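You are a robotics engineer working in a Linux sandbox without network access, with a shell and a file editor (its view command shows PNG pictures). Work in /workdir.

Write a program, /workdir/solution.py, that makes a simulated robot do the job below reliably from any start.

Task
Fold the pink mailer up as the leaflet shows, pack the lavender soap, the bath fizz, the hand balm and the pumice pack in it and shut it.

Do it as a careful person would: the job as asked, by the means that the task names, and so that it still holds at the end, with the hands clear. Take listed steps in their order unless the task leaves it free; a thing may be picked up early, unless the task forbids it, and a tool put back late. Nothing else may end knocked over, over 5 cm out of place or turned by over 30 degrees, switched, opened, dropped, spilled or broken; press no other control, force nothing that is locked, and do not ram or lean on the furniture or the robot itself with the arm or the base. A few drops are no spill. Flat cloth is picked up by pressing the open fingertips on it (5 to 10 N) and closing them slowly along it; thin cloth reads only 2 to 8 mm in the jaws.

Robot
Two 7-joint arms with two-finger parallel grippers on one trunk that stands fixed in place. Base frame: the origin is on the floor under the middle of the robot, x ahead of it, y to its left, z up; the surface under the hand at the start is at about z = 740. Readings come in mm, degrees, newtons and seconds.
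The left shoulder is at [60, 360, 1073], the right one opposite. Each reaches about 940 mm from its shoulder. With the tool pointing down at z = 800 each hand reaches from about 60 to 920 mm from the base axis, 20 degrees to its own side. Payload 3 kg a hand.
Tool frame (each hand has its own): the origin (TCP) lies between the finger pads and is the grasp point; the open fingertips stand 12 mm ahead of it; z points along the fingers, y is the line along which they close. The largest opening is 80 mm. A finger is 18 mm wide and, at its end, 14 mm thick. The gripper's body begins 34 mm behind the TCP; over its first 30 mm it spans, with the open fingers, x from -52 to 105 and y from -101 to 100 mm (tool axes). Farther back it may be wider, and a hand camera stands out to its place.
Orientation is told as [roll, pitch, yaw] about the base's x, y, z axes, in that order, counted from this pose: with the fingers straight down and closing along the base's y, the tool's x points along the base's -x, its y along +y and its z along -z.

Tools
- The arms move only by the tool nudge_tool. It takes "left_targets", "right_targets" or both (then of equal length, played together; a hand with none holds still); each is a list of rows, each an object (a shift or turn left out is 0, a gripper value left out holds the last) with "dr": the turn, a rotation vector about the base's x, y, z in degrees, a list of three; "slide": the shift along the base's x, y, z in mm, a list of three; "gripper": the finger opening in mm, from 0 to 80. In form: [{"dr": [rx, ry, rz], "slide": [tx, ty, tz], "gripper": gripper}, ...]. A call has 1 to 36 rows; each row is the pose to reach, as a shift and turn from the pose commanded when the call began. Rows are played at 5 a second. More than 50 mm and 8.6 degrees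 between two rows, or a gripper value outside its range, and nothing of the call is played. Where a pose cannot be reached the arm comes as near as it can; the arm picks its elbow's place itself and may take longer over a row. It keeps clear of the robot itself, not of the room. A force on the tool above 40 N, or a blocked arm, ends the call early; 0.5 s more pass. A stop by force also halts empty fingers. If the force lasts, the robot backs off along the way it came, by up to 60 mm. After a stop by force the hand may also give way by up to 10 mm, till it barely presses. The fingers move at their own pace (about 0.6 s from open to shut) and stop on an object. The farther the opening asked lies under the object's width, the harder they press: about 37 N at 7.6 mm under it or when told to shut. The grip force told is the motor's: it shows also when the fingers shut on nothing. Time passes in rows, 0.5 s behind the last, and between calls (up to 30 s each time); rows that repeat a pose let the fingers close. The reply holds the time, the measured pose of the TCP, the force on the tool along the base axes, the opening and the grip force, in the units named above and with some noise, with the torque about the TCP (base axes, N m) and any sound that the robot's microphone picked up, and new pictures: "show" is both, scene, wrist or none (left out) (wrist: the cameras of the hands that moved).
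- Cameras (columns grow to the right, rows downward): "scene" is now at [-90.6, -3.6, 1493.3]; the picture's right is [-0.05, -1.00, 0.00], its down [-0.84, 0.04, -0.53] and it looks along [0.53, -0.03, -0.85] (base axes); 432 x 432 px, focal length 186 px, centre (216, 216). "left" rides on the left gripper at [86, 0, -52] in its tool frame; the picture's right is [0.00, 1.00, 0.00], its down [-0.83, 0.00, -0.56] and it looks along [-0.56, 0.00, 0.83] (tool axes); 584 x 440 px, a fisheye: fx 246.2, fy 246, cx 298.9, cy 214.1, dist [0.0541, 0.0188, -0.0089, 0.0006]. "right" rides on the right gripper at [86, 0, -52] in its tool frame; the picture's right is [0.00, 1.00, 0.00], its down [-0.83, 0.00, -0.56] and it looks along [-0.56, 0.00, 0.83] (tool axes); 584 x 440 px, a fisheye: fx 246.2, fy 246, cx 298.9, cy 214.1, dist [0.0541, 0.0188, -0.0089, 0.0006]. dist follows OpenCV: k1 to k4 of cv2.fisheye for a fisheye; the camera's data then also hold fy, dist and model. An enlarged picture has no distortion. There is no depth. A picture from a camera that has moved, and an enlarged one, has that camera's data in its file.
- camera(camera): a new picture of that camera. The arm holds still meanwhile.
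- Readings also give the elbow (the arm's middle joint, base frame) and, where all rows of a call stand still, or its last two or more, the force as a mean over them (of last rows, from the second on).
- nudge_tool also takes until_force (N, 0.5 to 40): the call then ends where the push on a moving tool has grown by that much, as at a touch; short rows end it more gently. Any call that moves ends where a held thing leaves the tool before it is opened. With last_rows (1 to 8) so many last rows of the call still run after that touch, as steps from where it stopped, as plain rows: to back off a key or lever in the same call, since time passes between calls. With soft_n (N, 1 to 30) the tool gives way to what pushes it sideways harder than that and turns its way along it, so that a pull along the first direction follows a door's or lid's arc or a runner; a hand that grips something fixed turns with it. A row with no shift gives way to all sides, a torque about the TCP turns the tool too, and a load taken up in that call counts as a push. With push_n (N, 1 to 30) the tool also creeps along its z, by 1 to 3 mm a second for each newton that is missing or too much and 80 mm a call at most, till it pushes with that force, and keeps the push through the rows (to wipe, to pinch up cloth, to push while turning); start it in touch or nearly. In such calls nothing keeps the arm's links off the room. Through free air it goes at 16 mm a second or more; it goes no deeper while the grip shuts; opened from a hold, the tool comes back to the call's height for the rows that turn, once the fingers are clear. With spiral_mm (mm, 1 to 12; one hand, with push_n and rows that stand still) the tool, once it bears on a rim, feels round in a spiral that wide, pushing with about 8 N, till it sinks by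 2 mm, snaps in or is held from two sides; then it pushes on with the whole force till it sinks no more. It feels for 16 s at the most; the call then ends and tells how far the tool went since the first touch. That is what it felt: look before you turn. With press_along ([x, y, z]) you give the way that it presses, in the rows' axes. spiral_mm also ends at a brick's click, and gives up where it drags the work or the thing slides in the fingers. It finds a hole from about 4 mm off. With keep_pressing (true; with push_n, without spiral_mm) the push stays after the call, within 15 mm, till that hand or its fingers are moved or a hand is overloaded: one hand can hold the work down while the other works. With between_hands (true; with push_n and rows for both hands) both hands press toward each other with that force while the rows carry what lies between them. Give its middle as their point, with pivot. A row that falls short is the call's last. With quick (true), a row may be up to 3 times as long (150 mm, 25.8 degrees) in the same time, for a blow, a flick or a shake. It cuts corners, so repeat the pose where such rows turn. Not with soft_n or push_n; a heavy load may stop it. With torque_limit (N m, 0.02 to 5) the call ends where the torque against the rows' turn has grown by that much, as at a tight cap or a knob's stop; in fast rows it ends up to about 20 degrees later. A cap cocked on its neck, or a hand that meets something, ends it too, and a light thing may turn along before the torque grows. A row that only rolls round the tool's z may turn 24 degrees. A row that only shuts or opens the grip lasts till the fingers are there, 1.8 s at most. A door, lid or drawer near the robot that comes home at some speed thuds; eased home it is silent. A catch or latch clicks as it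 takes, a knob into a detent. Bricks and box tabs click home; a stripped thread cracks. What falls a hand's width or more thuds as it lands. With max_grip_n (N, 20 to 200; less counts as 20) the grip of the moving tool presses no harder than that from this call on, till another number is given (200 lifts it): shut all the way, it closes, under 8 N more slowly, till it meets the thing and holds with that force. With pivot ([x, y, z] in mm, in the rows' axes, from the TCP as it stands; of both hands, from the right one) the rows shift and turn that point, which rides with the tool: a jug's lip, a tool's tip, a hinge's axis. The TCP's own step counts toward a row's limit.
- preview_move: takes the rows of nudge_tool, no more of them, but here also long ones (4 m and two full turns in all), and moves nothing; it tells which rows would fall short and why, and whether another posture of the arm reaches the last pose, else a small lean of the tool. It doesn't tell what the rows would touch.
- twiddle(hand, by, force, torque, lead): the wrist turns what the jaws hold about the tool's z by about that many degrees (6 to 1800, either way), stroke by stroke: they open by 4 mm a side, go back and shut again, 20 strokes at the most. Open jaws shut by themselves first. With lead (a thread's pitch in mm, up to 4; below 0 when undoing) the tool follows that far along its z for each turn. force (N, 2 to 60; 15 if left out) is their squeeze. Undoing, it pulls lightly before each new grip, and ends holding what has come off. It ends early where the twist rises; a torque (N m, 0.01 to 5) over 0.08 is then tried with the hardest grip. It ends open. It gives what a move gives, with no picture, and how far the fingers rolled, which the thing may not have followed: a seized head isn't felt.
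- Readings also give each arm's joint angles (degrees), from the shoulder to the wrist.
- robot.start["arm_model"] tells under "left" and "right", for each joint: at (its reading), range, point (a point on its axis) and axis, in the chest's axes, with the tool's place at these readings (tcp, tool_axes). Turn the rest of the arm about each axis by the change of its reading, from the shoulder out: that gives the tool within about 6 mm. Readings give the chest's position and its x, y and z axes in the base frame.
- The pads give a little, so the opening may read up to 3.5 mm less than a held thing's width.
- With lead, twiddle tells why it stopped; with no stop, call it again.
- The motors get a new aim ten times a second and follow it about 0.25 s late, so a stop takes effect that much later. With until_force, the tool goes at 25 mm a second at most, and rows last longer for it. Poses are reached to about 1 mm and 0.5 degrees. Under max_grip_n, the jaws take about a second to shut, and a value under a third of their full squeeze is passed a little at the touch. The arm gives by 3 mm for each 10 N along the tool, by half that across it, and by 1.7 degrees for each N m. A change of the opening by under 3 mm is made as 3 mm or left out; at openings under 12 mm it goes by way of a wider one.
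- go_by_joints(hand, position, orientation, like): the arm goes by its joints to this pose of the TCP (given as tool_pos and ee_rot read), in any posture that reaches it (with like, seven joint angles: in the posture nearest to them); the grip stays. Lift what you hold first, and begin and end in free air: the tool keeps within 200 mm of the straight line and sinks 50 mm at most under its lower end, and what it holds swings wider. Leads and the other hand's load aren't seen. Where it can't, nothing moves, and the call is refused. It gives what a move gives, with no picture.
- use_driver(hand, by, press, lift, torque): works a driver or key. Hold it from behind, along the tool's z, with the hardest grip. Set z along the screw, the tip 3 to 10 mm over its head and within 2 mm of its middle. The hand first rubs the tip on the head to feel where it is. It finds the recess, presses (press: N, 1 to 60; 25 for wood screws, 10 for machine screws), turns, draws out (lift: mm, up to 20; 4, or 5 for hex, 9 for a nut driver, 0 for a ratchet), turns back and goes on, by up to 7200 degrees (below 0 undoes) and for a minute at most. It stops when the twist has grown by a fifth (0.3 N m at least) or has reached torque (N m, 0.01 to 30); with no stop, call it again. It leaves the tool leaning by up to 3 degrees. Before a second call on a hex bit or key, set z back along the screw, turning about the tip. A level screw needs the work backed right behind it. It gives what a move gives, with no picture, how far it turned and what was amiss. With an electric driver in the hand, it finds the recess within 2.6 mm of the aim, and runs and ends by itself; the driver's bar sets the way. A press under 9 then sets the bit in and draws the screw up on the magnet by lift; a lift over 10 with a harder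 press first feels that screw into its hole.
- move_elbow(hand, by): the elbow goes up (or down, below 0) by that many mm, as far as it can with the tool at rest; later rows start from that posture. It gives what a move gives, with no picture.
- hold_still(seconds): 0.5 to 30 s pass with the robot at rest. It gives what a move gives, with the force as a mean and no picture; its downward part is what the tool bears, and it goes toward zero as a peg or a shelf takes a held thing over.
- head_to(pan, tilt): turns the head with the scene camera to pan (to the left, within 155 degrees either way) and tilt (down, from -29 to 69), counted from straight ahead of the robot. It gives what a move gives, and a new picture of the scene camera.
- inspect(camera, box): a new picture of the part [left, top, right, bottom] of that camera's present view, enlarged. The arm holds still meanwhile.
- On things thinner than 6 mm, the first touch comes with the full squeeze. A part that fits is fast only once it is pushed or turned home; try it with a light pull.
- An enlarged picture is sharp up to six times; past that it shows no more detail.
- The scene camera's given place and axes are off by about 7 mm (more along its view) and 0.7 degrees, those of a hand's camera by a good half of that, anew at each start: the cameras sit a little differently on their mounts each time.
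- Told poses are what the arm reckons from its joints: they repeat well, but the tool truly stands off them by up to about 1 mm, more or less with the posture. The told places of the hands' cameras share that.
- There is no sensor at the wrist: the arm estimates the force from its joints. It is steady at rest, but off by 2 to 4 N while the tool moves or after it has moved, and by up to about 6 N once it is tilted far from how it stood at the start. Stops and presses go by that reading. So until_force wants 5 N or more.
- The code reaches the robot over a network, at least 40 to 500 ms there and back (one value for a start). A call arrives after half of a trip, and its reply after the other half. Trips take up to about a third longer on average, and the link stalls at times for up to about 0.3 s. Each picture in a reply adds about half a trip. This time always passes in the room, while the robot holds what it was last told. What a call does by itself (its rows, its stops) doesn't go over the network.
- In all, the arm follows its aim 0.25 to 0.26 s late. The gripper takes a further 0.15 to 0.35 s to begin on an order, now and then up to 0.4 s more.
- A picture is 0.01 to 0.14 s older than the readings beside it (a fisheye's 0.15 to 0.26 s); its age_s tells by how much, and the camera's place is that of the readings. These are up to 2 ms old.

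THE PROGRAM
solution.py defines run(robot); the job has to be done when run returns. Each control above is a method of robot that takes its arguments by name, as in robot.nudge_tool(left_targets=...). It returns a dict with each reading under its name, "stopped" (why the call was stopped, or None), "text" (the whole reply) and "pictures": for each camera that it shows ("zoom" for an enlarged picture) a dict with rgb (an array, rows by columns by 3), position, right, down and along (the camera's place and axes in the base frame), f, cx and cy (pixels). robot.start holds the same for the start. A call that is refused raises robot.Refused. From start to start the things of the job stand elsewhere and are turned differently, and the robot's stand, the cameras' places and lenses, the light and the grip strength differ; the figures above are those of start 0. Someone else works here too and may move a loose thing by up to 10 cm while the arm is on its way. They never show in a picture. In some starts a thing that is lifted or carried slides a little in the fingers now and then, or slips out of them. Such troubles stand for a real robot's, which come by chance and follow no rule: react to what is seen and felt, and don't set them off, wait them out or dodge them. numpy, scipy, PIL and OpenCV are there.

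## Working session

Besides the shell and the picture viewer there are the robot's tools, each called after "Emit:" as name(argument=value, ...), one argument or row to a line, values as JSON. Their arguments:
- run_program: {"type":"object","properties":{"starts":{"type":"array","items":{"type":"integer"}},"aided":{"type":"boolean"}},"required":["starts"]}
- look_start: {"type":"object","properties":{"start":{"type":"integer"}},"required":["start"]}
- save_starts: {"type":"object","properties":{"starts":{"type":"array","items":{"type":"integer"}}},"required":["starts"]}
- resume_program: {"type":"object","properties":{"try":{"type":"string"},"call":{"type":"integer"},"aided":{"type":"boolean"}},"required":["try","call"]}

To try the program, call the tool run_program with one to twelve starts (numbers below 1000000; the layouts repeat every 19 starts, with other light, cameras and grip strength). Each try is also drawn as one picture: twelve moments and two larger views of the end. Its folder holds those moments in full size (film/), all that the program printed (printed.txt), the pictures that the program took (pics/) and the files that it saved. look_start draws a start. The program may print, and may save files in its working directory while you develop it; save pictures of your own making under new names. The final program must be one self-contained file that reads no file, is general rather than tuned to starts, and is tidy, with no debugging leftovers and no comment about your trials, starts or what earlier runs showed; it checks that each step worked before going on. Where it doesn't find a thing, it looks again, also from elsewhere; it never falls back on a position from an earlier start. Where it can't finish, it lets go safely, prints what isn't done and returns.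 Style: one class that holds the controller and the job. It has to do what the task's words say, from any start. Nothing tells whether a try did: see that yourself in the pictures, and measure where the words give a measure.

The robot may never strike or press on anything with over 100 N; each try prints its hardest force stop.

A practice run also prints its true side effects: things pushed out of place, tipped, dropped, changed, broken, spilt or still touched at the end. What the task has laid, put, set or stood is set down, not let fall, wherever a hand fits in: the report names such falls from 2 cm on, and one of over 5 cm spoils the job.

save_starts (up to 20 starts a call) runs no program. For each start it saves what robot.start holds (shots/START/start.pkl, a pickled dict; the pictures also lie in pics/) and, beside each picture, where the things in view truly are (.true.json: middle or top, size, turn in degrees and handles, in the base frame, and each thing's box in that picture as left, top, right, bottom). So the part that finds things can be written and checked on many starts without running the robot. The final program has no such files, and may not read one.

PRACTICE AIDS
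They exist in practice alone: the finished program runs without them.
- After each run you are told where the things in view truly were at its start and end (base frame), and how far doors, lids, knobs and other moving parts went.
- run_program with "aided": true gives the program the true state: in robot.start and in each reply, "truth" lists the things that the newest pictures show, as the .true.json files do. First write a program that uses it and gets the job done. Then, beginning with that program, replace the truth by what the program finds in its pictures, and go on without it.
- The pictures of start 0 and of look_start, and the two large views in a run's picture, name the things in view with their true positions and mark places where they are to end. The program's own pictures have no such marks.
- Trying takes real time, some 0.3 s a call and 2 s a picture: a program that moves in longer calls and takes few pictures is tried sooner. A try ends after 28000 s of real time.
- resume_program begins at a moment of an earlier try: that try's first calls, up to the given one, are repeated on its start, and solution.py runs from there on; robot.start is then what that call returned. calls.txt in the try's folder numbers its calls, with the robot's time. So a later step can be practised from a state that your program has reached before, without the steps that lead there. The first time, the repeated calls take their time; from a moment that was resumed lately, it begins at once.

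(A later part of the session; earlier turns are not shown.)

```bash
cd /workdir; cat src/d_job.py
```

```text
    # The gifts

    def best_grip(self, name, quarters=range(4)):
        """Of the ways to take a gift, the clearest of the leaflet and the other gifts: merit, yaw, width."""
        x, y, yaw = self.gifts[name]
        side, grips = 1 if y > 0 else -1, []
        for quarter in quarters:
            angle, width = wrap(yaw + 90 * quarter + 50 * side) - 50 * side, GIFTS[name][1 - quarter % 2]
            M = on_table(x, y, angle)
            body = moved(M, [(-115, 0, 0), (55, 0, 0), *itertools.product((-28, 28), (-103, 103), (0,))])
            fingers = moved(M, list(itertools.product((-9, 9), (-width / 2 - 26, width / 2 + 26), (0,))))
            gaps = [(np.abs(moved(np.linalg.inv(on_table(*place)), fingers)[:, :2]) - np.divide(GIFTS[other][:2], 2))
                    .max(1).min() for other, place in self.gifts.items() if other != name]
            if -170 < angle * side < 72:
                clearance = min(self.room(body).min(), 15) + 3 * min([3, *gaps])
                strain = abs(angle + 20 * side) / 40 + max(300 - elbow_room(x, y, angle)[1], 0)
                grips.append((clearance - strain - 14 * (quarter % 2), angle, width))
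        return max(grips)

    def pick(self, name, quarters, offset=0):
        """Lifts a gift a little, held this far from its middle toward the camera; returns hand, yaw and width."""
        hand = 'left' if self.gifts[name][1] > 0 else 'right'
        _, yaw, width = self.best_grip(name, quarters)
        x, y, lie = self.gifts.pop(name)
        lean, _ = elbow_room(x, y, yaw)
        above = upright(min(x, 600), y, 130, yaw, lean)
        self.play({hand: [(above, min(width + 20, 80)), upright(x, y, 90, yaw, lean)]})
        found = self.spot([self.snap(hand)], name)
        need(found is not None and np.linalg.norm(found[:2] - (x, y)) < 25, f'the {name} is no longer there')
        twist = wrap(2 * (found[2] - lie)) / 2
        need(abs(twist) < 15, f'the {name} has been turned')
        yaw += twist
        taking = upright(*found[:2] - offset * np.array([cos(yaw), sin(yaw)]), 7 + abs(lean) / 15, yaw, lean)
        self.play({hand: [frame(25 * UP) @ taking]})
        need(not self.play({hand: [taking]}, step=5, until_force=10), 'the fingers met something')
        need(abs(self.grip(hand, 0, force=20) - width) < 5, f'the {name} is not between the fingers')
        self.picked_at[hand] = taking
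        self.rise(hand, 28)
        return hand, yaw, width

    def release(self, hand, by):
        del self.picked_at[hand]
        self.grip(hand, min(self.reply[hand + '_width'] + by, 80))

    def set_aside(self, name):
        """Moves a gift well to the side, where it lies lengthwise and within easy reach."""
        hand, yaw, width = self.pick(name, range(4))
        spots = [(x, 470 * SIDE[hand]) for x in (520, 615, 425, 710) if x > self.edge + 60]
        others = [gift[:2] for gift in self.gifts.values()]
        x, y = max(spots, key=lambda spot: min([92, *(np.linalg.norm(other - spot) for other in others)]))
        start, spin = self.picked_at[hand], (0 if width == GIFTS[name][1] else -90 * SIDE[hand]) - yaw
        a, b, _ = moved(start, (0, 0, 12))

        def carried(x, y, lift, spin):
            return frame((x - a, y - b, lift)) @ about((a, b, 0), UP, spin) @ start

        self.play({hand: [carried(min(a, x + 50), (b + y) / 2, 28, spin / 2),
                          *(carried(x, y, lift, spin) for lift in (28, 8, 0))]})
        self.release(hand, 18)
        self.rise(hand, 83)
        self.gifts[name] = np.array([x, y, 0.])

    def clear_table(self):
        """Gets the gifts out of the way of the card and the hands."""
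        self.find_gifts(*GIFTS)
        waiting = [name for name, (x, y, _) in self.gifts.items()
                   if x < 410 or abs(y) < 400 or abs(y - self.place[1]) < 320]
        while waiting:
            name = max(waiting, key=lambda name: min(self.best_grip(name)[0], 18))
            waiting.remove(name)
            self.set_aside(name)
        self.home()
        self.look(learn=True)

    def packed(self, name):
        """Whether the last look saw this gift inside the box."""
        inside = plane(np.arange(-85, 86, 3), np.arange(-45, 46, 3), GIFT_HEIGHT * (1 + SLOTS[name][1]))
        inside = moved(on_table(*self.place), inside)
        area = max(sample(self.coloured(view, name), project(view, inside)).sum() * 9 for view in self.views)
        return area > .25 * GIFTS[name][0] * GIFTS[name][1]

    def pack(self, name):
        if name not in self.gifts:
            if self.packed(name):
                return
            self.find_gifts(name)
        if elbow_room(*self.gifts[name])[0]:
            self.set_aside(name)
        x, layer = SLOTS[name]
        hand, *_ = self.pick(name, (0, 2), offset=(9, 13)[layer])
        self.mirror(SIDE[hand])
        x, height = x * self.sign, (16, 29)[layer]
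        way = (-250, -25, 35), (-150, -22, 36), (-140, -20, 78), (x, -14, 78), (x, -5, height + 14)
        self.move(hand, *map(pointing, way))
        self.move(hand, pointing((x, -4, height)), step=5, until_force=8)
        self.release(hand, 7)
        self.move(hand, *map(pointing, [(x, -6, height + 15), (x, -20, 85), (-200, -25, 110)]))
        self.home(hand)
        self.look()
        need(self.packed(name), f'the {name} is not in the box')

    # The flat card

    def take_stock(self):
        self.home()
        self.scene = self.view('scene', self.robot.head_to(pan=0, tilt=52)['pictures']['scene'])
        self.survey()
        self.look(learn=True)
        self.stand(LOOKOUTS[1])
        self.glance(learn=True)
        self.home()

    def route(self):
        """The mirror sign and the places by which the card gets before the robot, its lid to one side."""
        rim = np.array([(sign * x, y, 0) for sign in (1, -1) for x, y in (
            (224, 9), (221, 47), (160, 150), (143, 92), (137, 188), (84, 245), (66, 263), (20, 263),
            (143, -92), (118, -106), (50, -109))])
        best = -np.inf
        for sign, nearer, dx, dy, early in itertools.product(
                (1, -1), (0, 20, 40, 55), (0, -30, -60, -90, 30), (0, -60, 60), (0, -.3, .3, -.5)):
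            spin = wrap(90 - 90 * sign - self.place[2])
            if abs(spin) > 125:
                continue
            goal = np.array([max(self.edge + 135, 455) - nearer, -70 * sign, self.place[2] + spin])
            middle = (self.place + goal) / 2 + (dx, dy, early * spin)
            path = np.r_[np.linspace(self.place, middle, 7), np.linspace(middle, goal, 7)[1:]]
            x, y, yaw = path[1:].T[..., None]
            xs, ys = x + cos(yaw) * rim[:, 0] - sin(yaw) * rim[:, 1], y + sin(yaw) * rim[:, 0] + cos(yaw) * rim[:, 1]
            clear = np.minimum(np.minimum(self.room(np.stack([xs, ys], -1)), xs - 160).min(1), 30)
            support = min((x - 45 * sin(yaw) - self.edge).min(), 80)
            detour = abs(dx) + abs(dy) + 100 * abs(early) + nearer
            merit = clear.min() + clear.mean() + .5 * support - .15 * abs(spin) - .03 * detour
            if merit > best:
                best, chosen = merit, (sign, path)
        return chosen

    def lay_out(self):
        """Slides the card round with a fingertip in each of the notches beside the lid."""
        sign, path = self.route()
        way = 1 if sin(path[[0, -1], 2].mean()) > 0 else -1
        floor = dict.fromkeys(SIDE, 0)

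        def notches(*stations):
            paths = {hand: [] for hand in SIDE}
            for hand, (place, height, gap) in itertools.product(SIDE, stations):
                M, end = on_table(*place), way * SIDE[hand]
                normals = np.array([[.502 * end, .865], [.839 * end, -.544]])
                tip = np.linalg.solve(normals, np.add((151.2, 30.3), gap) + np.abs(normals @ M[:2, :2].T) @ (9, 14))
                paths[hand].append((upright(*moved(M, (*tip, 0))[:2], floor[hand] + height), 0))
            return paths

        self.play(notches((path[0], 100, 8)))
        self.glance(learn=True)
        path += np.linspace(self.place - path[0], 0, len(path))
        self.play(notches((path[0], 30, 8), (path[0], 7, 8)))
        floor = {hand: self.feel_table(hand) for hand in SIDE}
        self.play(notches((path[0], 1.3, 8), (path[0], 1.3, 1.5)), step=3)
        self.play(notches(*((place, 1.3, 1.5) for place in path[1:])), step=11)
        self.play(notches((path[-1], 1.5, 5), (path[-1], 20, 8), (path[-1], 60, 8)))
        self.place = path[-1]
        self.home()
        self.look(learn=True)
        self.mirror(sign)
        need((np.abs(self.place - path[-1]) < (25, 30, 8)).all(), 'the card did not follow the fingers')

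    # The walls

    @staticmethod
    def pressing(y, z, yaw=6):
        """The wide open hand bearing on the card from the lid's side."""
        return about((-10, y, 0), UP, yaw) @ leaning(-10, y, z, 26, -1, (0, 0, 12))

    @staticmethod
    def behind_front(angle, radius=47):
        """The fingers behind the front wall; as it goes over, the wrist leans away from the other one."""
        y, z = -51.6 - radius * cos(angle) - HALF * sin(angle), HALF + radius * sin(angle) - HALF * cos(angle)
        return about((48, y, z), Y_AXIS, np.interp(angle, (50, 95), (0, 16))) @ leaning(34, y, z, 38)

    def hold_down(self):
        need(self.touch(self.holder), 'the card was not felt')
        self.rise(self.holder, -7)

    def prise_base(self):
        """Tips the base up by the card's front edge, with a fingertip that starts on the table."""
        def flank(y, z, tilt):
            return pointing((-28, y, z), (0, sin(tilt), -cos(tilt)), -X_AXIS, (0, 14, 12))

        def edge(angle, out=0):
            radius = np.interp(angle, (0, 25, 58), (156, 153, 143)) + out
            height = radius * sin(angle)
            return flank(51.6 - radius * cos(angle), floor + height, min(1.8 * height, 20 + .45 * height, 52))

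        hand = self.worker
        self.move(hand, flank(-140, 90, 3), flank(-118, 8, 0))
        floor = self.feel_table(hand) - .1
        self.hold_down()
        self.move(hand, flank(-114, floor + 1, 0), flank(-113, floor, 0), edge(0), edge(0), step=4)
        self.move(hand, *map(edge, np.r_[0:5.1:.5, 6:28.1:1.5, 31:59:3]), step=8)
        self.move(hand, *(edge(angle, .4 * (58 - angle)) for angle in range(53, 22, -5)), flank(-150, 70, 30))
        self.slip(5)

    def get_under_front(self):
        """Creases the back hinge by tipping the base up, and lays it down again with a finger under the front wall."""
        def beneath(angle):
            return leaning(34, 51.6 - 134 * cos(angle), 134 * sin(angle), min(55, 25 + .9 * angle))

        holder, worker = self.holder, self.worker
        self.move(worker, (leaning(-28, -130, 170, 10), 0))
        self.by_joints(holder, self.placed(self.pressing(100, 185)), ELBOW_OUT)
        self.glance(learn=not self.doubt)
        front, back = self.folds['front'], self.folds['back']
        self.expect('base', 0)
        self.expect('front', 45, 50)
        self.expect('back', 50, 45)
        self.other_shapes = [{'base': (angle, 4), 'back': (angle, 4)} for angle in range(8, 41, 5)]
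        self.move(holder, (self.pressing(66, 160), 80), self.pressing(70, 14))
        if back < 12 and front < 20:
            self.prise_base()
        else:
            self.hold_down()
        self.move(worker, leaning(34, -150, 70, 20), leaning(34, -130, 27, 35), leaning(34, -82, 27, 35))
        if front < 50:
            self.move(worker, *map(beneath, [*range(15, 56, 5), *range(50, 19, -5)]))
        self.move(holder, self.pressing(70, 14), self.pressing(70, 50), self.pressing(2, 60, 0), step=10)
        self.slip(3)
        self.together({holder: [self.pressing(3, 20, 0), self.pressing(4, 1.7, 0)],
                       worker: [self.behind_front(50, 44), self.behind_front(45, 44)]}, step=4, retries=0)
        self.slip(-2)

    def crease(self, hand, wall, force):
        """Presses down a wall that is folded far over, so that it will spring back to upright."""
        def lacking():
            return force - self.reply[hand + '_wrist_force'][2]

        for _ in range(3):
            self.rise(hand, -np.clip(lacking() / 1.7, 0, 9), step=3)
        need(lacking() < 12, f'the {wall} wall is not under the fingers')

    def pin_front(self):
        """Folds the front wall far over, and pins the card to the table by it."""
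        self.move(self.worker, *map(self.behind_front, [*range(45, 136, 10), 139]), step=5, retries=0)
        self.crease(self.worker, 'front', 31)
        self.move(self.holder, self.pressing(14, 20, 0), self.pressing(60, 100))
        self.crease(self.worker, 'front', 26)
        self.elbow_up(self.holder)
        self.slip(2)
        for end in '+-':
            self.expect('front ear' + end, -14)

    def raise_back(self):
        """Lifts the lid from beneath, and folds the back wall far over.

        The hand lies low until its body has passed the tuck's edge, which would buckle the lid.
        """
        def finger(y, z, tilt):
            return leaning(32, y, z, tilt, -1)

        def behind(angle):
            radius, tilt = np.interp(angle, (85, 131), (49, 53)), np.interp(angle, (85, 131), (38, 36))
            y, z = 51.6 + radius * cos(angle) + HALF * sin(angle), HALF + radius * sin(angle) - HALF * cos(angle)
            return finger(y, z, tilt)

        hand = self.holder
        self.expect('lid', -5, 15)
        self.move(hand, finger(200, 130, 26), (finger(300, 138, 28), 0), finger(295, 44, 28), finger(243, 39, 30))
        self.move(hand, finger(222, 96, 50), finger(190, 142, 56), finger(156, 170, 60), finger(120, 185, 62),
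                  finger(88, 192, 64), step=15)
        self.move(hand, finger(80, 140, 64), finger(73, 94, 62), finger(77, 58, 42), behind(85), step=15)
        self.move(hand, *map(behind, (92, 100, 108, 116, 122, 127, 131)))
        self.crease(hand, 'back', 24)
        self.wait(5)
        self.move(hand, *map(behind, range(130, 69, -10)), finger(130, 70, 45), finger(220, 120, 30))

    def raise_walls(self):
        if self.folds['back'] < 50:
            self.get_under_front()
            self.pin_front()
            self.raise_back()
            self.move(self.worker, *map(self.behind_front, range(140, 69, -10)), leaning(20, -110, 100, 20))
            self.slip(15)
            self.home()
            self.look()
        need(self.folds['front'] > 70 and self.folds['back'] > 50, 'the walls do not stand')

    def take_front(self):
        if self.held != 'front wall':
            angle = min(self.folds['front'], 87)
            self.move(self.holder, (frame(-25 * Y_AXIS) @ on_front(250, angle, -110), 34),
                      frame(-15 * Y_AXIS) @ on_front(125, angle), on_front(70, angle), on_front(27, angle))
            self.pinch(self.holder, 'front wall')

    def free_front(self):
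        self.grip(self.holder, 36)
        self.held = None
        self.move(self.holder, on_front(115))

    def turn_round(self):
< truncated lines 299-301 >
...ind), 0, self.place[2] + spin])
        self.stand(LOOKOUTS[2], [self.worker])
        self.take_front()
        stations = [(self.place, 47), (self.place + .7 * spin * UP, 47), (goal, 47), (goal, 34), (goal, 26)]
        self.play({self.holder: [on_table(*place) @ self.mirrored(on_front(height)) for place, height in stations]})
        self.place = goal
        self.expect('front', 88, 6)
        self.expect('back', self.folds['back'], 10)
        self.home(self.worker)
        self.glance()
        need((np.abs(self.place - goal) < (15, 15, 8)).all(), 'the mailer did not come along')

    # The sides

    def check_ear(self, name):
        self.glance()
        need(self.folds[name] > 60 or self.seen(name) < .4, f'the {name[:-1]} has sprung back')
        self.expect(name, 85, 6)

    def steady_front(self):
        if not self.held:
            self.take_front()
            self.glance()

    def push_ear(self, sweep):
        self.move(self.worker, *sweep, step=12)
        lag, _ = difference(self.pose(self.worker), self.aim[self.worker])
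        need(np.linalg.norm(lag) < 6, 'the ear is jammed')

    def fold_front_ear(self):
        hand = self.worker
        self.steady_front()
        self.expect('front ear' + self.end, 60, 50)
        self.move(hand, (one_finger(131, -80, 150), 80), one_finger(131, -80, 22))
        self.push_ear(ear_sweep(-1, 22, 0, [*((angle, 36) for angle in range(0, 106, 15)),
                                            (120, 30), (135, 26), (150, 28), (160, 35), (166, 43)]))
        self.move(hand, *ear_sweep(-1, 22, 0, [(angle, 38) for angle in range(155, 70, -20)]),
                  one_finger(135, -25, 22), one_finger(150, -25, 100), step=25)
        self.check_ear('front ear' + self.end)

    def fold_back_ear(self):
        """Hooks the ear out from under the wing with the hand lying low, then folds it far over."""
        def low(x, y, z, gap):
            return pointing((x, y - gap / 2, z), (-cos(30), 0, -sin(30)), UP), gap

        def sweep(*stations):
            return [frame(.6 * slack * Y_AXIS) @ pose for pose in ear_sweep(1, 26, 20, stations)]

        hand = self.worker
        self.steady_front()
        slack = np.clip(90 - self.folds['back'], 0, 25)
        self.expect('back', self.folds['back'], 8)
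        self.expect('back ear' + self.end, 60, 50)
        self.move(hand, *(low(x, 62 + .8 * slack, z, 80) for x, z in ((200, 70), (190, 26), (130, 26))))
        self.move(hand, low(128, 42, 26, 80), low(120, 25, 26, 60), low(106, 19, 26, 44), low(92, 18, 26, 40), step=12)
        self.move(hand, low(135, 18, 26, 40), low(190, 18, 70, 40), one_finger(150, 10, 120, 10))
        self.move(hand, (one_finger(150, 18, 90, 20), 80), one_finger(150, 22 + 1.3 * slack, 26, 20))
        self.push_ear(sweep((55, 34), (75, 33), (90, 32), (105, 31), (120, 31), (135, 32), (150, 34)))
        self.wait(3)
        self.move(hand, *sweep(*((angle, 33) for angle in (130, 110, 90, 72))),
                  one_finger(135, 18, 26, 20), one_finger(150, 10, 100, 20), step=25)
        self.check_ear('back ear' + self.end)

    def take_lid(self):
        back, lid = self.folds['back'], self.folds['lid']
        self.move(self.holder, (on_front(190, x=-150), 56), *(on_lid(back, lid, out) for out in (70, 15, 0)))
        self.pinch(self.holder, 'lid')

    def steady_lid(self):
        """Holds the lid, and the back wall with it, upright."""
        if self.held == 'front wall':
            self.free_front()
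            self.glance()
        if not self.held:
            self.take_lid()
            self.move(self.holder, on_lid(90, 5), on_lid(90, 5), on_lid(90, 5, down=3), on_lid(90, -4, down=3), step=15)
            self.expect('back', 90, 6)
            self.expect('lid', -3, 6)
            self.glance()

    def free_lid(self):
        self.move(self.holder, on_lid(90, -1))
        self.grip(self.holder, 56)
        self.held = None
        self.move(self.holder, on_lid(90, -1, 70))
        self.elbow_up(self.holder)
        self.move(self.holder, on_front(195, x=-190))

    def lift_side(self, pivot, tip):
        """Tips the mailer about its far end, so that a finger gets under the side flap, and raises that."""
        holder, worker, held = self.holder, self.worker, self.local(self.aim[self.holder])

        def tipped(angle):
            return frame(.4 * angle * UP) @ about((-pivot, 0, 0), Y_AXIS, -angle) @ held

        self.together({holder: [tipped(tip)] * 2, worker: [at_side(250, 120, 45), at_side(240, 54, 45)]})
        self.move(worker, at_side(196, 54, 45))
        self.together({holder: [tipped(10), tipped(5), held],
                       worker: [at_side(196, 57, 45), at_side(190, 62, 45), at_side(178, 66, 42)]}, step=15)
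        self.move(worker, at_side(149, 88, 25), at_side(116, 97, 8), at_side(100, 96, 0, 26), at_side(82, 92, 0, 50),
                  step=14)
        self.move(worker, at_side(55, 76, 0, 50), at_side(55, 46, 0, 50, 0), step=14)

    def raise_side(self, pivot, tip):
        """Gets the side's outer wall upright, with the inner one rolled over it and both between the fingers."""
        end = self.end
        curled = self.folds['top' + end] + self.folds['inner' + end] > 70
        self.other_shapes = [{'outer' + end: (outer, 25), 'top' + end: (top, 6), 'inner' + end: (inner, 25),
                              'front': (84, 6), 'back': (82, 10), 'lid': (-2, 8)}
                             for outer, top, inner in ((50, 50, 65), (45, 20, 25), (20, 0, 0))]
        for name in ('front ear', 'back ear', 'outer', 'top', 'inner'):
            self.expect(name + end, 90)
        if not curled:
            return self.lift_side(pivot, tip)
        hand = self.worker
        self.move(hand, at_side(130, 160, 25, 80, 0), at_side(88, 130, 25, 80, 0), at_side(88, 76, 25, 80, 0))
        self.move(hand, at_side(68, 70, 25, 66, 0), at_side(58, 62, 25, 52, 0), at_side(55, 46, 0, 50, 0), step=8)

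    def latch_side(self):
        """Rolls the inner wall down, pinches it to the outer one and presses till its tab clicks home.

        A tight pinch guides the tab well but hinders the press, so several are tried.
        """
        def astride(x, z, gap=0):
            return pointing((x, -10, z)), gap

        hand, self.clicks, seated = self.worker, 0, 15.1
        self.move(hand, at_side(62, 31, 0, 40, 0), at_side(74, 22, 0, 27, 0), step=7)
        self.move(hand, astride(93, 15, 26), astride(93, 15.5, 10), astride(94, 16.5), *[astride(95, 17.5)] * 2,
                  step=3, max_grip_n=200)
        need(self.reply[hand + '_width'] > 5, 'the side is not between the fingers')
        for gap, depth in ((0, 7), (0, 5), (9.7, 6), (0, 6), (10.5, 6), (0, 5)):
            if gap:
                self.move(hand, *[astride(95, 17.5, 14)] * 2, *[astride(95, 17.5, gap)] * 3)
            self.move(hand, astride(95, 17.5, gap), *[astride(95, depth, gap)] * 3, step=2.5, max_grip_n=20)
            self.move(hand, *[astride(95, depth, 16)] * 3)
            self.move(hand, *[astride(95, 9, 16)] * 2, step=2.5)
            if self.clicks and self.tip_height(hand) < seated:
                break
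            seated += .6 * bool(self.clicks)
            self.move(hand, astride(95, 17, 16), astride(95, 17), *[astride(95, 18)] * 3, step=4, max_grip_n=200)
        self.move(hand, astride(95, 17, 30), astride(95, 25, 30), astride(95, 75, 30), pointing((100, -25, 110)))

    def check_side(self):
        """A side that isn't latched springs open."""
        self.expect('front', 88.5)
        self.expect('back', 90)
        self.expect('lid', -2, 8)
        self.home()
        self.look()
        need(self.latched(), 'the side has sprung open')

    def latched(self):
        return self.folds['outer' + self.end] > 78

    def first_side(self):
        if not self.latched():
            self.steady_lid()
            self.raise_side(143, 15)
            self.move(self.holder, on_lid(90, 4), on_lid(90, 4, down=2))
            self.latch_side()
            self.free_lid()
            self.check_side()
        self.mirror(-self.sign)

    def second_side(self):
        if not self.latched():
            self.take_front()
            self.raise_side(100, 17)
            self.latch_side()
            self.free_front()
            self.check_side()

    # The lid

    def squeeze_wing(self, opening):
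        """Sweeps a wing round with the rear finger, and squeezes it against the lid."""
        hand, squeezing = self.worker, about((86.9, 51.6, 0), UP, 4) @ on_wing(58, 51.6)
        self.expect('wing' + self.end, 65, 60)
        self.move(hand, (on_wing(200, 107.6, 150), 44), on_wing(150, 107.6), on_wing(115, 107.6))
        self.move(hand, on_wing(115, 59.6), on_wing(104, 49.6), on_wing(88, 48.6), on_wing(58, 48.6), step=14)
        self.move(hand, (on_wing(58, 48.6), 24), (squeezing, opening), squeezing, squeezing)

    def free_wing(self):
        self.move(self.worker, (on_wing(58, 48.6), 44), *(on_wing(x, 46.6) for x in (60, 80, 104)),
                  on_wing(150, 46.6, 130), on_wing(190, 46.6, 190))

    def bend_tuck(self):
        def finger(x, y, z):
            return pointing((x, y, z), (sin(20), 0, -cos(20)), -X_AXIS)

        def behind(angle):
            y, z = 51.6 - 47 * sin(angle) + HALF * cos(angle), 160.5 + 47 * cos(angle) + HALF * sin(angle)
            return finger(25, y + 14 * np.clip(5 * cos(angle), -1, 1), z)

        hand = self.holder
        self.move(hand, (finger(-150, 50, 250), 0), finger(25, 86, 245), finger(25, 80, 207))
        self.move(hand, *map(behind, [*range(0, 106, 15), 112]), step=15)
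        self.move(hand, *map(behind, (95, 75, 55)), finger(10, 25, 240), finger(-120, 25, 250))

    def fold_flaps(self):
        """Creases the wings and the tuck; the first wing, kept in the grip, steadies the lid meanwhile."""
        self.mirror(1)
        self.expect('tuck', 55)
        self.take_lid()
        self.move(self.holder, on_lid(90, 0))
        self.squeeze_wing(0)
        self.free_lid()
        self.mirror(-1)
        self.squeeze_wing(8)
        self.wait(2)
        self.free_wing()
        self.mirror(1)
        self.bend_tuck()
        self.free_wing()
        self.home()
        self.look()
        need(min(self.folds['wing+'], self.folds['wing-']) > 80, 'a wing has sprung back')
        for angle in range(0, 31, 3):
            need(np.count_nonzero(self.sharpness('tuck', angle) > .35) < 45, 'the tuck has sprung back')

    def tuck_in(self):
        """Leads the lid down with one finger and curls the tuck in with the other; the second hand backs the box."""
        def curling(lid, tuck, tilt, gap, radius=30, lift=0):
            slope = lid + tuck
            y = 51.6 - 99.7 * sin(lid) - radius * sin(slope) + HALF * cos(slope)
            z = 59.2 + 99.7 * cos(lid) + radius * cos(slope) + HALF * sin(slope) + lift
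            z += 14 * cos(slope) / sin(slope) if slope < 90 + tilt else 0
            return pointing((-30, y, z), (0, sin(tilt), -cos(tilt)), -X_AXIS, (0, -gap / 2, 12)), gap

        def backing(y, z=48, x=10, tilt=38):
            return leaning(x, y, z, tilt, -1, (-9, 0, 12)), 80

        hand, backer = self.holder, self.worker
        self.expect('wing+', 100)
        self.expect('wing-', 100)
        self.expect('lid', 45, 50)
        self.expect('tuck', 65, 30)
        self.together({hand: [curling(-3, 54, 0, 60, 20, 50), curling(-3, 54, 0, 60, 20, 10)],
                       backer: [backing(70, 200, 260, 10), backing(75, 110, 230)]})
        self.move(hand, curling(-3, 54, 0, 60, 20), curling(5, 66, 0, 60, 24), curling(13, 76, 0, 60, 28), step=8)
        self.move(hand, curling(22, 85, 0, 56), curling(30, 92, 0, 50), step=8)
        self.move(hand, curling(38, 96, 8, 42), step=8)
        self.move(backer, backing(75, 52, 150), backing(70, 50), backing(58), backing(51), step=25)
        self.move(hand, curling(45, 104, 10, 40), curling(51, 115, 12, 38, 32), step=5)
        self.move(hand, curling(58, 115, 19, 38, 32), curling(62, 113, 23, 38, 32), step=5)
        self.move(hand, curling(68, 107, 29, 40, 29), step=5)
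        self.move(backer, backing(70, 50), backing(85, 70, 200), step=25)

    def shut(self):
        def on_top(lid, tilt, down=0):
            y, z = 51.6 - 76 * sin(lid) + HALF * cos(lid), 59.2 + 76 * cos(lid) + HALF * sin(lid) - down
            return pointing((-30, y, z), (0, sin(tilt), -cos(tilt)), -X_AXIS, (0, 29, 12)), 58

        self.mirror(1)
        hand = self.holder
        if self.folds['lid'] < 58:
            need(self.folds['lid'] < 20, 'the tuck is outside the box')
            self.tuck_in()
        else:
            self.move(hand, on_top(68, 28, -80))
        self.move(hand, on_top(68, 28), on_top(68, 28), on_top(74, 20), on_top(81, 10), on_top(87, 0),
                  step=6, until_force=25)
        self.move(hand, on_top(90, 0, 8), step=2, until_force=20)
        self.wait(3)
        pressed_to = self.tip_height(hand)
        self.rise(hand, 60, step=10)
        self.home()
        self.expect('lid', 70, 25)
        self.expect('tuck', 88)
        self.look()
        need(pressed_to < 60.5 and self.folds['lid'] > 78, 'the lid is not down')

    # The whole job

    def insist(self, what, step, tries=5):
        """Tries a step a few times. Each step starts and ends with the mailer freshly seen."""
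        for attempt in range(tries):
            try:
                if attempt and self.place.any():
                    self.look()
                step()
                return True
            except (RuntimeError, self.robot.Refused) as trouble:
                print(f'Could not {what}: {trouble}')
                self.let_go()
        return False

    def steps_of_job(self):
        return [('find the mailer', self.take_stock),
                ('put the gifts aside', self.clear_table, 14),
                ('lay the card out', self.lay_out),
                ('raise the front and back walls', self.raise_walls, 8),
                ('turn the mailer round', self.turn_round),
                ('fold in the first front ear', self.fold_front_ear),
                ('fold in the first back ear', self.fold_back_ear),
                ('fold up the first side', self.first_side),
                ('fold in the second front ear', self.fold_front_ear),
                ('fold in the second back ear', self.fold_back_ear),
                ('fold up the second side', self.second_side),
                *((f'pack the {name}', partial(self.pack, name), 10) for name in GIFTS),
                ('crease the wings and the tuck', self.fold_flaps),
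                ('shut the lid', self.shut)]

    def run(self):
        steps = self.steps_of_job()
        while steps and self.insist(*steps[0]):
            del steps[0]
        left = '; '.join(step[0] for step in steps)
        print(f'Not done: {left}' if left else 'The mailer is folded, packed and shut.')


def run(robot):
    MailerPacker(robot).run()
```

```bash
cd /workdir; cat src/c_see.py; cat src/z_dev.py; sed -n 296,303p src/d_job.py
```

```text
    # Seeing

    def view(self, camera, picture):
        """A picture with its colours taken against the table's, and a map of how pink each pixel is."""
        view = dict(picture, camera=camera, error=self.mounts[camera],
                    axes=np.array([picture[k] for k in ('right', 'down', 'along')]))
        view['colour'] = chroma(cv2.GaussianBlur(picture['rgb'], (0, 0), .6))
        if camera not in self.beige:
            table = sample(view['colour'], project(view, plane(np.arange(430, 650, 4), np.arange(-520, 520, 4))), 9)
            table = table[table[..., 2] < 9]
            table = table[table[:, 1] < np.percentile(table[:, 1], 20) + .06]
            self.beige[camera] = np.median(table, 0)
        view['colour'] -= self.beige[camera]
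        red, blue = view['colour'][..., 0], view['colour'][..., 1]
        view['pink'] = np.clip(red / .17, 0, 1) * np.clip((blue + .12) / .08, 0, 1) * np.clip((.5 - blue) / .1, 0, 1)
        return view

    def snap(self, camera):
        return self.view(camera, self.robot.camera(camera=camera)['pictures'][camera])

    def zoom(self, points, margin=9):
        """The scene camera's enlarged view of these points."""
        pixels, size = project(self.scene, points), len(self.scene['rgb'])
        half = min(np.ptp(pixels, axis=0).max() / 2 + margin, size / 2)
        centre = np.clip((pixels.min(0) + pixels.max(0)) / 2, half, size - half)
        box = [int(v) for v in (*(centre - half), *(centre + half))]
        return self.view('scene', self.robot.inspect(camera='scene', box=box)['pictures']['zoom'])

    def edges(self, view, frames, which=slice(None)):
        """The card's edges that this view should show as a step from pink to something else."""
        eye, M = eye_of(view), frames[EDGE_PANEL[which]]
        points = np.einsum('nij,nj->ni', M[:, :3, :3], EDGE_POINT[which]) + M[:, :3, 3]
        way, face = np.einsum('nij,nj->ni', M[:, :3, :3], EDGE_WAY[which]), M[:, :3, 2]
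        out, sight = np.cross(way, face), unit(eye - points)
        facing, edge_on = (face * sight).sum(1), (out * sight).sum(1)
        points = points + HALF * np.sign(facing)[:, None] * face
        across = unit(np.cross(way, sight)) * np.sign(facing)[:, None]
        hidden, beyond = first_hit(frames, eye, np.r_[points, points + 5 * across]).reshape(2, -1)
        cut_face = EDGE_CUT[which] & (edge_on > .3) & (beyond > -3)
        points += HALF * (~EDGE_CUT[which])[:, None] * out
        pixels = project(view, points)
        slope = np.stack([project(view, points + axis) - pixels for axis in np.eye(3)], -1)
        along = unit(np.einsum('nij,nj->ni', slope, way))
        normal = along[:, ::-1] * [1, -1]
        size = (np.einsum('nij,nj->ni', slope, across) * normal).sum(1)
        normal *= np.sign(size)[:, None]
        pixels += view['error'][6] * normal
        centre = (view['cx'], view['cy'])
        framed = (pixels > 4).all(1) & (pixels < np.array(view['pink'].shape[::-1]) - 5).all(1)
        if view['camera'] != 'scene':
            framed &= (np.linalg.norm(pixels - centre, axis=1) < 285) & (pixels[:, 1] < 370)
        keep = framed & (hidden > -2) & (np.abs(facing) > .2) & (cut_face | np.isinf(beyond))
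        return dict(panel=EDGE_PANEL[which][keep], points=points[keep], pixels=pixels[keep], along=along[keep],
                    normal=normal[keep], size=np.abs(size[keep]), rate=np.einsum('ni,nij->nj', normal, slope)[keep])

    def steps(self, view, edges, reach):
        """How sharply the pink ends at each whole pixel within reach across each edge."""
        offsets = (np.arange(-reach - 2, reach + 3)[:, None, None] * edges['normal'][:, None, None]
                   + np.array([-2, 0, 2])[:, None] * edges['along'][:, None, None])
        if not len(offsets):
            return np.zeros((0, 2 * reach + 1))
        pink = sample(view['pink'], edges['pixels'][:, None, None] + offsets, np.nan).mean(2)
        return np.nan_to_num(np.clip(pink[:, 1:-3] - pink[:, 3:-1] + .3 * (pink[:, :-4] - pink[:, 4:]), 0, None))

    def place_rates(self, edges):
        """Pixels that each edge moves across itself for a unit of the mailer's x, y and yaw."""
        arm = edges['points'][:, :2] - self.place[:2]
        rate = edges['rate']
        return np.c_[rate[:, :2], np.radians(rate[:, 1] * arm[:, 0] - rate[:, 0] * arm[:, 1])]

    def hunt(self, view):
        """Finds the mailer anywhere on the table by its pink outline in the scene camera."""
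        xs, ys, eye = np.arange(60, 1000, 4.), np.arange(-640, 640, 4.), eye_of(view)
        pink = np.nan_to_num(sample(view['pink'], project(view, plane(xs, ys)), np.nan), nan=.4) - .4
        best = -np.inf
        for yaw in range(-180, 180, 4):
            shadow = np.zeros((241, 241), np.uint8)
            for M, (_, outline, _) in zip(unfold((*self.place[:2], yaw), self.folds), PANELS.values()):
                corners = moved(M, outline) - eye
                corners = eye[:2] + corners[:, :2] * (TABLE - eye[2]) / corners[:, 2:] - self.place[:2]
                cv2.fillConvexPoly(shadow, np.round(corners[:, ::-1] / 4 + 120).astype(np.int32), 1)
            score = cv2.filter2D(pink, -1, shadow.astype(np.float32), borderType=cv2.BORDER_CONSTANT)
            if score.max() > best:
                row, column = np.unravel_index(score.argmax(), score.shape)
                best, found = score.max(), np.array([xs[row], ys[column], yaw])
        self.place = found

    def slide(self, reach):
        """Shifts and turns the mailer's place, within reach, to where its surer edges fit best."""
        frames = unfold(self.place, self.folds)
        unsure = [k for name, doubt in self.doubt.items() if doubt > 8 for k in carried_by(name)]
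        span = np.linspace(-1, 1, 15)
        grid = np.stack(np.meshgrid(span, span, span / 3), -1).reshape(-1, 3) * reach
        score = -.01 * np.linalg.norm(grid * [1, 1, 3], axis=1)
        for view in self.views:
            edges = self.edges(view, frames, ~np.isin(EDGE_PANEL, unsure))
            pixels = int(3 * reach) + 4
            steps = maximum_filter1d(np.minimum(self.steps(view, edges, pixels), .8), int(reach / 8) * 2 + 3)
            steps = cv2.blur(steps, (3, 1)) if len(steps) else steps
            index = np.round(self.place_rates(edges) @ grid.T + pixels).astype(int)
            score += np.take_along_axis(steps, np.clip(index, 0, 2 * pixels), 1).sum(0)
        self.place = self.place + grid[score.argmax()]

    def sharpness(self, name, angle):
        """How sharply the last pictures show each edge that a hinge carries, were it at this angle."""
        frames, which = unfold(self.place, {**self.folds, name: angle}), np.isin(EDGE_PANEL, carried_by(name))
        return np.concatenate([self.steps(view, self.edges(view, frames, which), 2).max(1) for view in self.views])

    def swing(self, name, doubt):
        """Turns one hinge, within the doubt, to where the edges that it carries fit best."""
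        angles = self.folds[name] + np.linspace(-doubt, doubt, int(doubt / 2) * 2 + 1)
        self.folds[name] = max(angles, key=lambda angle: (np.minimum(self.sharpness(name, angle), .8) - .15).sum())

    def refine(self, learn):
        """Least squares on the place, the doubtful hinges and, with learn, the cameras' mounts."""
        names, count = list(self.doubt), 3 + len(self.doubt)
        prior = np.zeros((count + 21, count + 21))
        prior[:count, :count] = np.diag(1 / np.r_[30, 30, 10, list(self.doubt.values())] ** 2)
        prior[count:, count:] = self.trust if learn else np.eye(21) * 1e8
        change = np.zeros(count + 21)
        for reach in (12, 12, 8, 5, 3, 3, 3) if learn else (5, 4, 3, 3):
            frames, normal, pull, hits = unfold(self.place, self.folds), prior.copy(), -prior @ change, []
            for view in self.views:
                edges = self.edges(view, frames)
                steps, offsets = self.steps(view, edges, reach + 1), np.arange(-reach, reach + 1)
                peak = (steps[:, 1:-1] * np.exp(-.5 * (offsets / reach) ** 2)).argmax(1)
                before, top, after = (steps[np.arange(len(peak)), peak + k] for k in range(3))
                bend = np.maximum(4 * top - 2 * (before + after), 1e-3)
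                gap = offsets[peak] + np.clip((after - before) / bend, -.5, .5)
                rates = np.zeros((len(gap), count + 21))
                rates[:, :3] = self.place_rates(edges)
                for k, name in enumerate(names):
                    a, b = moved(frames[NAMES.index(name)], PANELS[name][1][:2])
                    speed = np.radians(np.cross(unit(b - a), edges['points'] - a))
                    rates[:, 3 + k] = (speed * edges['rate']).sum(1) * np.isin(edges['panel'], carried_by(name))
                first, ray = count + 7 * list(self.mounts).index(view['camera']), edges['points'] - eye_of(view)
                rates[:, first:first + 3] = -edges['rate'] @ view['axes'].T
                rates[:, first + 3:first + 6] = np.cross(ray, edges['rate']) @ view['axes'].T / 1000
                rates[:, first + 6] = 1
                spread = np.hypot(.6, .7 * edges['size'])
                weight = (top > .35) / (1 + (gap / (spread * max(reach / 3, 1))) ** 2) ** 2 / spread ** 2
                mount = rates[:, first:first + 7] * WOBBLE[view['camera']]
                weighted, wobble = np.c_[rates, gap] * weight[:, None], mount * weight[:, None]
                weighted -= wobble @ np.linalg.solve(np.eye(7) + mount.T @ wobble, mount.T @ weighted)
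                normal += rates.T @ weighted[:, :-1]
                pull += rates.T @ weighted[:, -1]
                hits.append(np.c_[edges['panel'], (top > .35) & (np.abs(gap) < 1.7 * spread)])
            step = np.linalg.solve(normal, pull)
            change += step
            self.place = self.place + step[:3]
            self.folds.update({name: self.folds[name] + step[3 + k] for k, name in enumerate(names)})
            for error, delta in zip(self.mounts.values(), step[count:].reshape(3, 7)):
                error += delta
        if learn:
            self.trust = np.linalg.inv(np.linalg.inv(normal)[count:, count:])
        self.hits = np.concatenate(hits)

    def belief(self):
        return self.place, dict(self.folds), dict(self.doubt), self.trust, np.array(list(self.mounts.values()))

    def adopt(self, place, folds, doubt, trust, errors):
        self.place, self.folds, self.doubt, self.trust = place, dict(folds), dict(doubt), trust
        for error, value in zip(self.mounts.values(), errors):
            error[:] = value

    def fit(self, reach, least, learn):
        """Fits the card to fresh pictures, in the shape expected or in one that a mishap may have left.

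        If too few of its edges show, all stays as it was.
        """
        corners = [moved(M, outline) for M, (_, outline, _) in zip(unfold(self.place, self.folds), PANELS.values())]
        self.views = [self.zoom(np.concatenate(corners))] + [self.snap(hand) for hand in SIDE]
        before, fits = self.belief(), []
        for shape in [{}] + self.other_shapes:
            for name, angle_and_doubt in shape.items():
                self.expect(name, *angle_and_doubt)
            self.slide(reach)
            for name, doubt in self.doubt.items():
                if doubt > 4:
                    self.swing(name, doubt)
            self.refine(learn)
            fits.append((self.seen(), self.hits, self.belief()))
            self.adopt(*before)
            if fits[0][0] > .66:
                break
        share, self.hits, found = max(fits, key=lambda fit: fit[0])
        if share > least:
            self.adopt(*found)
            self.doubt, self.other_shapes = {name: min(doubt, 6) for name, doubt in self.doubt.items()}, []
        return share > least

    def seen(self, *names):
        """The share of these panels' expected edges (of all, with no name) that the last fit found."""
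        hits = self.hits[np.isin(self.hits[:, 0], [NAMES.index(name) for name in names or NAMES]), 1]
        return hits.sum() / (len(hits) + 4)

    def expect(self, name, angle, doubt=0):
        """Notes where a hinge should now stand, and by how much the next look may correct that."""
        self.folds[name] = angle
        doubts = {**self.doubt, name: doubt}
        self.doubt = {name: doubts[name] for name in NAMES if doubts.get(name)}

    def look(self, learn=False):
        """With the hands at home: finds the mailer near where it was, else anywhere, else from elsewhere."""
        least = .55 if learn else .48
        if self.place.any() and self.fit(28, least, learn):
            return
        for lookout in LOOKOUTS:
            self.stand(lookout)
            self.hunt(self.snap('scene'))
            if self.fit(20, least, learn):
                return self.home()
        raise RuntimeError('the mailer is not to be seen')

    def glance(self, learn=False):
        """With the hands at work, and hiding part of it: corrects the mailer's place a little."""
        need(self.fit(14, .5 if learn else .25, learn), 'the mailer is not where it should be')

    def coloured(self, view, name):
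        """Which pixels have this gift's colour."""
        _, _, hue, strength = GIFTS[name]
        along, across = np.moveaxis(view['colour'][..., :2] @ turn(UP, hue)[:2, :2], -1, 0)
        mask = ((along > strength) & (np.abs(across) < .4 * along)).astype(np.uint8)
        mask = cv2.morphologyEx(mask, cv2.MORPH_CLOSE, np.ones((3, 3)))
        return cv2.morphologyEx(mask, cv2.MORPH_OPEN, np.ones((2, 2)))

    def spot(self, views, name):
        """A gift's x, y and yaw on the table, from the view in which it best has its size; else None."""
        length, width = GIFTS[name][:2]
        found = []
        for view in views:
            mask, eye = self.coloured(view, name), eye_of(view)
            for blob in sorted(cv2.findContours(mask, cv2.RETR_EXTERNAL, cv2.CHAIN_APPROX_NONE)[0], key=len)[-4:]:
                pixels = blob[:, 0].astype(float)
                rays = rays_of(view, pixels)
                whole = (pixels > 1).all() and (pixels < np.array(mask.shape[::-1]) - 2).all()
                if not whole or len(blob) < 20 or rays[:, 2].max() > -.15:
                    continue
                foot, top = (cv2.convexHull((eye + rays * (z - eye[2]) / rays[:, 2:])[:, :2].astype(np.float32))
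                             for z in (TABLE, TABLE + GIFT_HEIGHT))
                area, both = cv2.intersectConvexConvex(foot, top)
                if area > .5 * length * width:
                    (x, y), (a, b), yaw = cv2.minAreaRect(both)
                    found.append((max(abs(max(a, b) - length), abs(min(a, b) - width)), x, y, yaw + 90 * (a < b)))
        return np.array(min(found)[1:]) if found and min(found)[0] < 12 else None

    def find_gifts(self, *names):
        for lookout in LOOKOUTS:
            self.stand(lookout)
            views = [self.zoom(plane((380, 800), (40 * side, 540 * side)).reshape(-1, 3)) for side in SIDE.values()]
            views += [self.snap(hand) for hand in SIDE]
            for name in set(names) - set(self.gifts):
                found = self.spot(views, name)
                if found is not None:
                    self.gifts[name] = found
            if set(names) <= set(self.gifts):
                return self.home() if lookout != LOOKOUTS[0] else None
        raise RuntimeError(' and '.join(sorted(set(names) - set(self.gifts))) + ' not found')

    def survey(self):
        """Finds the table's near edge and the line on which the leaflet stands."""
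        xs, ys = np.arange(150, 1050, 4.), np.arange(-600, 600, 4.)
        red, blue, light = np.moveaxis(sample(self.scene['colour'], project(self.scene, plane(xs, ys)), 9), -1, 0)
        table = (np.hypot(red, blue) < .09) & (light > -.45)
        white = (red < .06) & (blue > .07) & (blue < .35) & (light > -.25)
        self.edge = xs[np.argmax(np.convolve(table[:, 50:-50].mean(1) > .3, np.ones(8), 'valid') == 8)]
        likely, best = np.outer((xs > self.edge + 330) & (xs < self.edge + 680), np.abs(ys) < 250), -np.inf
        for angle in range(-30, 31, 2):
            M = cv2.getRotationMatrix2D((150, 160), angle, 1)
            paper, wood, there = (cv2.blur(cv2.warpAffine(mask.astype(np.float32), M, mask.shape[::-1]), size)
                                  for mask, size in ((white, (101, 5)), (table, (101, 5)), (likely, (1, 1))))
            score = paper[5:] * (wood[:-5] + .5 - paper[:-5]) * there[5:]
            if score.max() > best:
                best, (row, column) = score.max(), np.unravel_index(score.argmax(), score.shape)
                ends = cv2.invertAffineTransform(M) @ [[column - 54, column + 54], [row + 2.5] * 2, [1, 1]]
                self.leaflet = np.c_[xs[0] + 4 * ends[1], ys[0] + 4 * ends[0]]

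    def room(self, points):
        """How far these points stay clear of the leaflet."""
        a, b = self.leaflet
        way, offset = unit(b - a), np.asarray(points)[..., :2] - a
        ahead, along = offset @ (-way[1], way[0]), offset @ way
        aside = np.maximum(-along, along - np.linalg.norm(b - a))
        return np.where((ahead > 0) & (aside > 0), np.hypot(ahead, aside), np.maximum(ahead, aside))


# ---- development only ----
import pickle, sys, base64, time
TN={'front wall':'front','back wall':'back','lid':'lid','tuck flap':'tuck'}
for a_,b_ in (('left','-'),('right','+')):
    TN.update({a_+' outer wall':'outer'+b_,a_+' wall top':'top'+b_,a_+' inner wall':'inner'+b_,a_+' front ear':'front ear'+b_,a_+' back ear':'back ear'+b_,a_+' lid wing':'wing'+b_})
SHORT={'base':'B'}|{n:(''.join(w[0] for w in n.split())+n[-1] if ' ' in n else n[:2]+n[-1] if n[-1] in '+-' else n[:2]) for n in NAMES[1:]}
def true_state(t):
    folds={TN[k]:v['now'] for k,v in t.items() if k in TN}; m=t.get('pink mailer')
    if m is None: return None,folds
    c=np.array(m['centre'][:2],float); yaws=[]
    for n,a in (('front wall',0),('back wall',0),('lid',0),('left outer wall',90),('right outer wall',90)):
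        if n in t: ax=t[n]['axis']; yaws.append((np.degrees(np.arctan2(ax[1],ax[0]))+a-m['yaw']+90)%180-90)
    yaw=m['yaw']+(np.clip(np.mean(yaws),-.5,.5) if yaws else 0); R=turn(UP,yaw)[:2,:2]; cs=[c]
    for n,p in {'back wall':(0,51.6),'front wall':(0,-51.6),'left outer wall':(-98.3,0),'right outer wall':(98.3,0)}.items():
        if n in t: cs.append(t[n]['pivot'][:2]-R@p)
    return np.array([*np.mean(cs,0),yaw]),folds
def ints(v): return '['+' '.join('%.0f'%x for x in v)+']'
class Proxy:
    def __init__(s,robot): s.r=robot; s.start=robot.start; s.Refused=robot.Refused; s.calls=0; s.truth={}; s.pics=[]; s.t=0; s.notes=[]
    def __getattr__(s,n):
        def call(**k):
            s.calls+=1; r=getattr(s.r,n)(**k); t={x['name'].replace('pink mailer ',''):x for x in r.get('truth',[])}
            if n in('camera','inspect','head_to'): s.truth.update(t); s.pics+=[(k.get('camera','scene'),p) for p in r['pictures'].values()]
            else: s.truth=t; s.pics=[]; s.t=r.get('time',s.t)
            if n=='move_elbow': log('  elbow',k['hand'],ints(r[k['hand']+'_joint angles']),r['stopped'],[l for l in r['text'].split('\n') if not l.startswith(('time','left_','right_','chest','head pan','left joints allow','right joints allow','stops so far'))])
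            if n=='go_by_joints': log('  tidied',k['hand'],ints(r[k['hand']+'_joint angles']),r['stopped'] or '',*[l for l in r['text'].split('\n') if not l.startswith(('time','left_','right_','chest','head pan','left joints allow','right joints allow','stops so far'))])
            return r
        return call
LOG=open('log.txt','w',buffering=1)
def log(*a): print(*a,file=LOG)
def both(*a): log(*a); sys.stdout.write(' '.join(map(str,a))+'\n')
def packed_pics(pics): return [(c,dict(p,rgb=cv2.imencode('.png',p['rgb'])[1])) for c,p in pics]
STATE=('mounts','trust','beige','gifts','place','folds','doubt','other_shapes','sign','held','edge','leaflet')
HELP=False; RESUME=None
class Dev(MailerPacker):
    n=0
    def where(s):
        f=sys._getframe(2)
        while f.f_code.co_name in('send','play','together','move','rise','grip','pinch','stand','feel_table','hold_down','fit','look','glance','touch','release','<lambda>'): f=f.f_back
        return '%s:%d'%(f.f_code.co_name,f.f_lineno)
    def state(s): return pickle.loads(pickle.dumps({k:getattr(s,k) for k in STATE if hasattr(s,k)}))
    def send(s,rows,options):
        try: return super().send(rows,options)
        finally:
            tp,tf=true_state(s.robot.truth); R=turn(UP,s.place[2]); out='%3d t%.0f %s'%(s.robot.calls,s.robot.t,s.where())
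            for h in rows:
                tip=moved(s.local(s.pose(h)),(0,0,12)); out+=' %s[%.0f %.0f %.1f] F%s w%.1f'%(h[0].upper(),*tip,ints(R.T@s.reply[h+'_wrist_force']*[s.sign,1,1]),s.reply[h+'_width'])
                q=s.reply[h+'_joint angles']
                if abs(q[2])>70 or s.where().startswith('pin_front'): out+=' q'+ints(q[:3])
            if tp is not None:
                m=s.robot.truth['pink mailer']; out+=' box'+ints([*(R.T[:2,:2]@(tp-s.place)[:2]*[s.sign,1]),m['centre'][2]-741,wrap(tp[2]-s.place[2])*s.sign])
            out+=' '+' '.join('%s%.0f'%(SHORT[k]+'=',v) for k,v in tf.items() if abs(v)>2.5 and not(abs(v-90)<2.5 and k[-1] in'+-' and 'wing' not in k))
            note=[l for l in s.reply['text'].split('\n') if not l.startswith(('time','left_','right_','chest','head pan','left joints allow','right joints allow','stops so far'))]
            note=' | '.join(note); log(out,'TOUCH' if 'as was asked' in note else ('NOTE '+note[:260] if note else ''))
            if note and 'as was asked' not in note and note!='heard: click': log('    q',ints(s.reply['left_joint angles']),ints(s.reply['right_joint angles']))
    def fit(s,reach,least,learn):
        prior=s.state(); s.robot.pics=[]; t0=time.process_time(); ok=super().fit(reach,least,learn); tp,tf=true_state(s.robot.truth); s.n+=1; w=s.where()
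        pickle.dump(dict(prior=prior,args=(reach,least,learn),truth=s.robot.truth,pics=packed_pics(s.robot.pics),where=w),open('f%02d_%s.pkl'%(s.n,w.split(':')[0]),'wb'))
        out='# f%02d %s ok=%d seen %.2f n%d cpu%.1f at%s'%(s.n,w,ok,s.seen(),len(s.hits),time.process_time()-t0,ints(s.place)); bad=not ok
        if tp is not None:
            e=s.place-tp; e[2]=wrap(e[2]); out+=' err[%.1f %.1f %.1f]'%tuple(e); bad|=(np.abs(e)>((9,9,3) if learn else (5,5,3))).any()
        out+=' '+' '.join('%s=%.0f/%s(%.1f)'%(SHORT[k],s.folds[k],'%.0f'%tf[k] if k in tf else '?',s.seen(k)) for k in prior['doubt'])
        wrong=[k for k in prior['doubt'] if k in tf and abs(tf[k]-s.folds[k])>12 and 'ear' not in k]
        if HELP and tp is not None and (bad or wrong) and (ok or s.place.any()) and np.linalg.norm((tp-prior['place'])[:2])<reach*1.5:
            s.place=s.place-e; s.folds.update({k:tf[k] for k in prior['doubt'] if k in tf}); s.doubt={k:min(d,6) for k,d in s.doubt.items()}; ok=True; both(out,'HELPED')
        else: log(out)
        return ok
    def spot(s,views,name):
        g=super().spot(views,name); t=s.robot.truth.get(name)
        log('  spot',name,None if g is None else ints(g),'' if t is None else 'true'+ints([*t['centre'],t['yaw'],t.get('tilt',0)]))
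        return g
    def packed(s,name):
        ok=super().packed(name); t=s.robot.truth.get(name); tp,_=true_state(s.robot.truth)
        log('  packed',name,ok,'' if t is None or tp is None else ints([*moved(np.linalg.inv(on_table(*tp)),t['centre']),(t['yaw']-tp[2])%180-90,t.get('tilt',0)])); return ok
    def survey(s):
        super().survey(); log('edge',s.edge,'leaflet',ints(s.leaflet.ravel()))
    def route(s):
        r=super().route(); log('route',r[0],ints(r[1][0]),ints(r[1][6]),ints(r[1][-1])); return r
    def insist(s,what,step,*a):
        k=[w[0] for w in MailerPacker.steps_of_job(s)].index(what); pickle.dump(dict(s.state(),step=k,call=s.robot.calls),open('s%02d.pkl'%k,'wb'))
        log('== %d %s call %d t=%.0f'%(k,what,s.robot.calls,s.robot.t))
        def logged():
            try: step()
            except Exception as e: log('!! FAILED',what,repr(e)); raise
        return super().insist(what,logged,*a)
    def steps_of_job(s):
        steps=super().steps_of_job()
        if RESUME:
            st=pickle.loads(base64.b64decode(RESUME)); s.__dict__.update({k:st[k] for k in STATE if k in st}); s.mirror(s.sign); s.scene=s.snap('scene'); steps=steps[st['step']:]
        return steps[:LAST] if not RESUME else steps
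LAST=99
def run(robot):
    p=Proxy(robot); Dev(p).run(); log('== end call %d t=%.0f'%(p.calls,p.t)); print('t=%.0f'%p.t)
        self.move(self.holder, on_front(115))

    def turn_round(self):
        """Carries the mailer by its front wall to the middle of the table, its lid away from the robot."""
        behind, spin = self.room([(680, y) for y in (-110, 0, 110)]).min(), wrap(-90 - self.place[2])
        goal = np.array([min(max(470, self.edge + 90), 470 + behind), 0, self.place[2] + spin])
        self.stand(LOOKOUTS[2], [self.worker])
        self.take_front()
```

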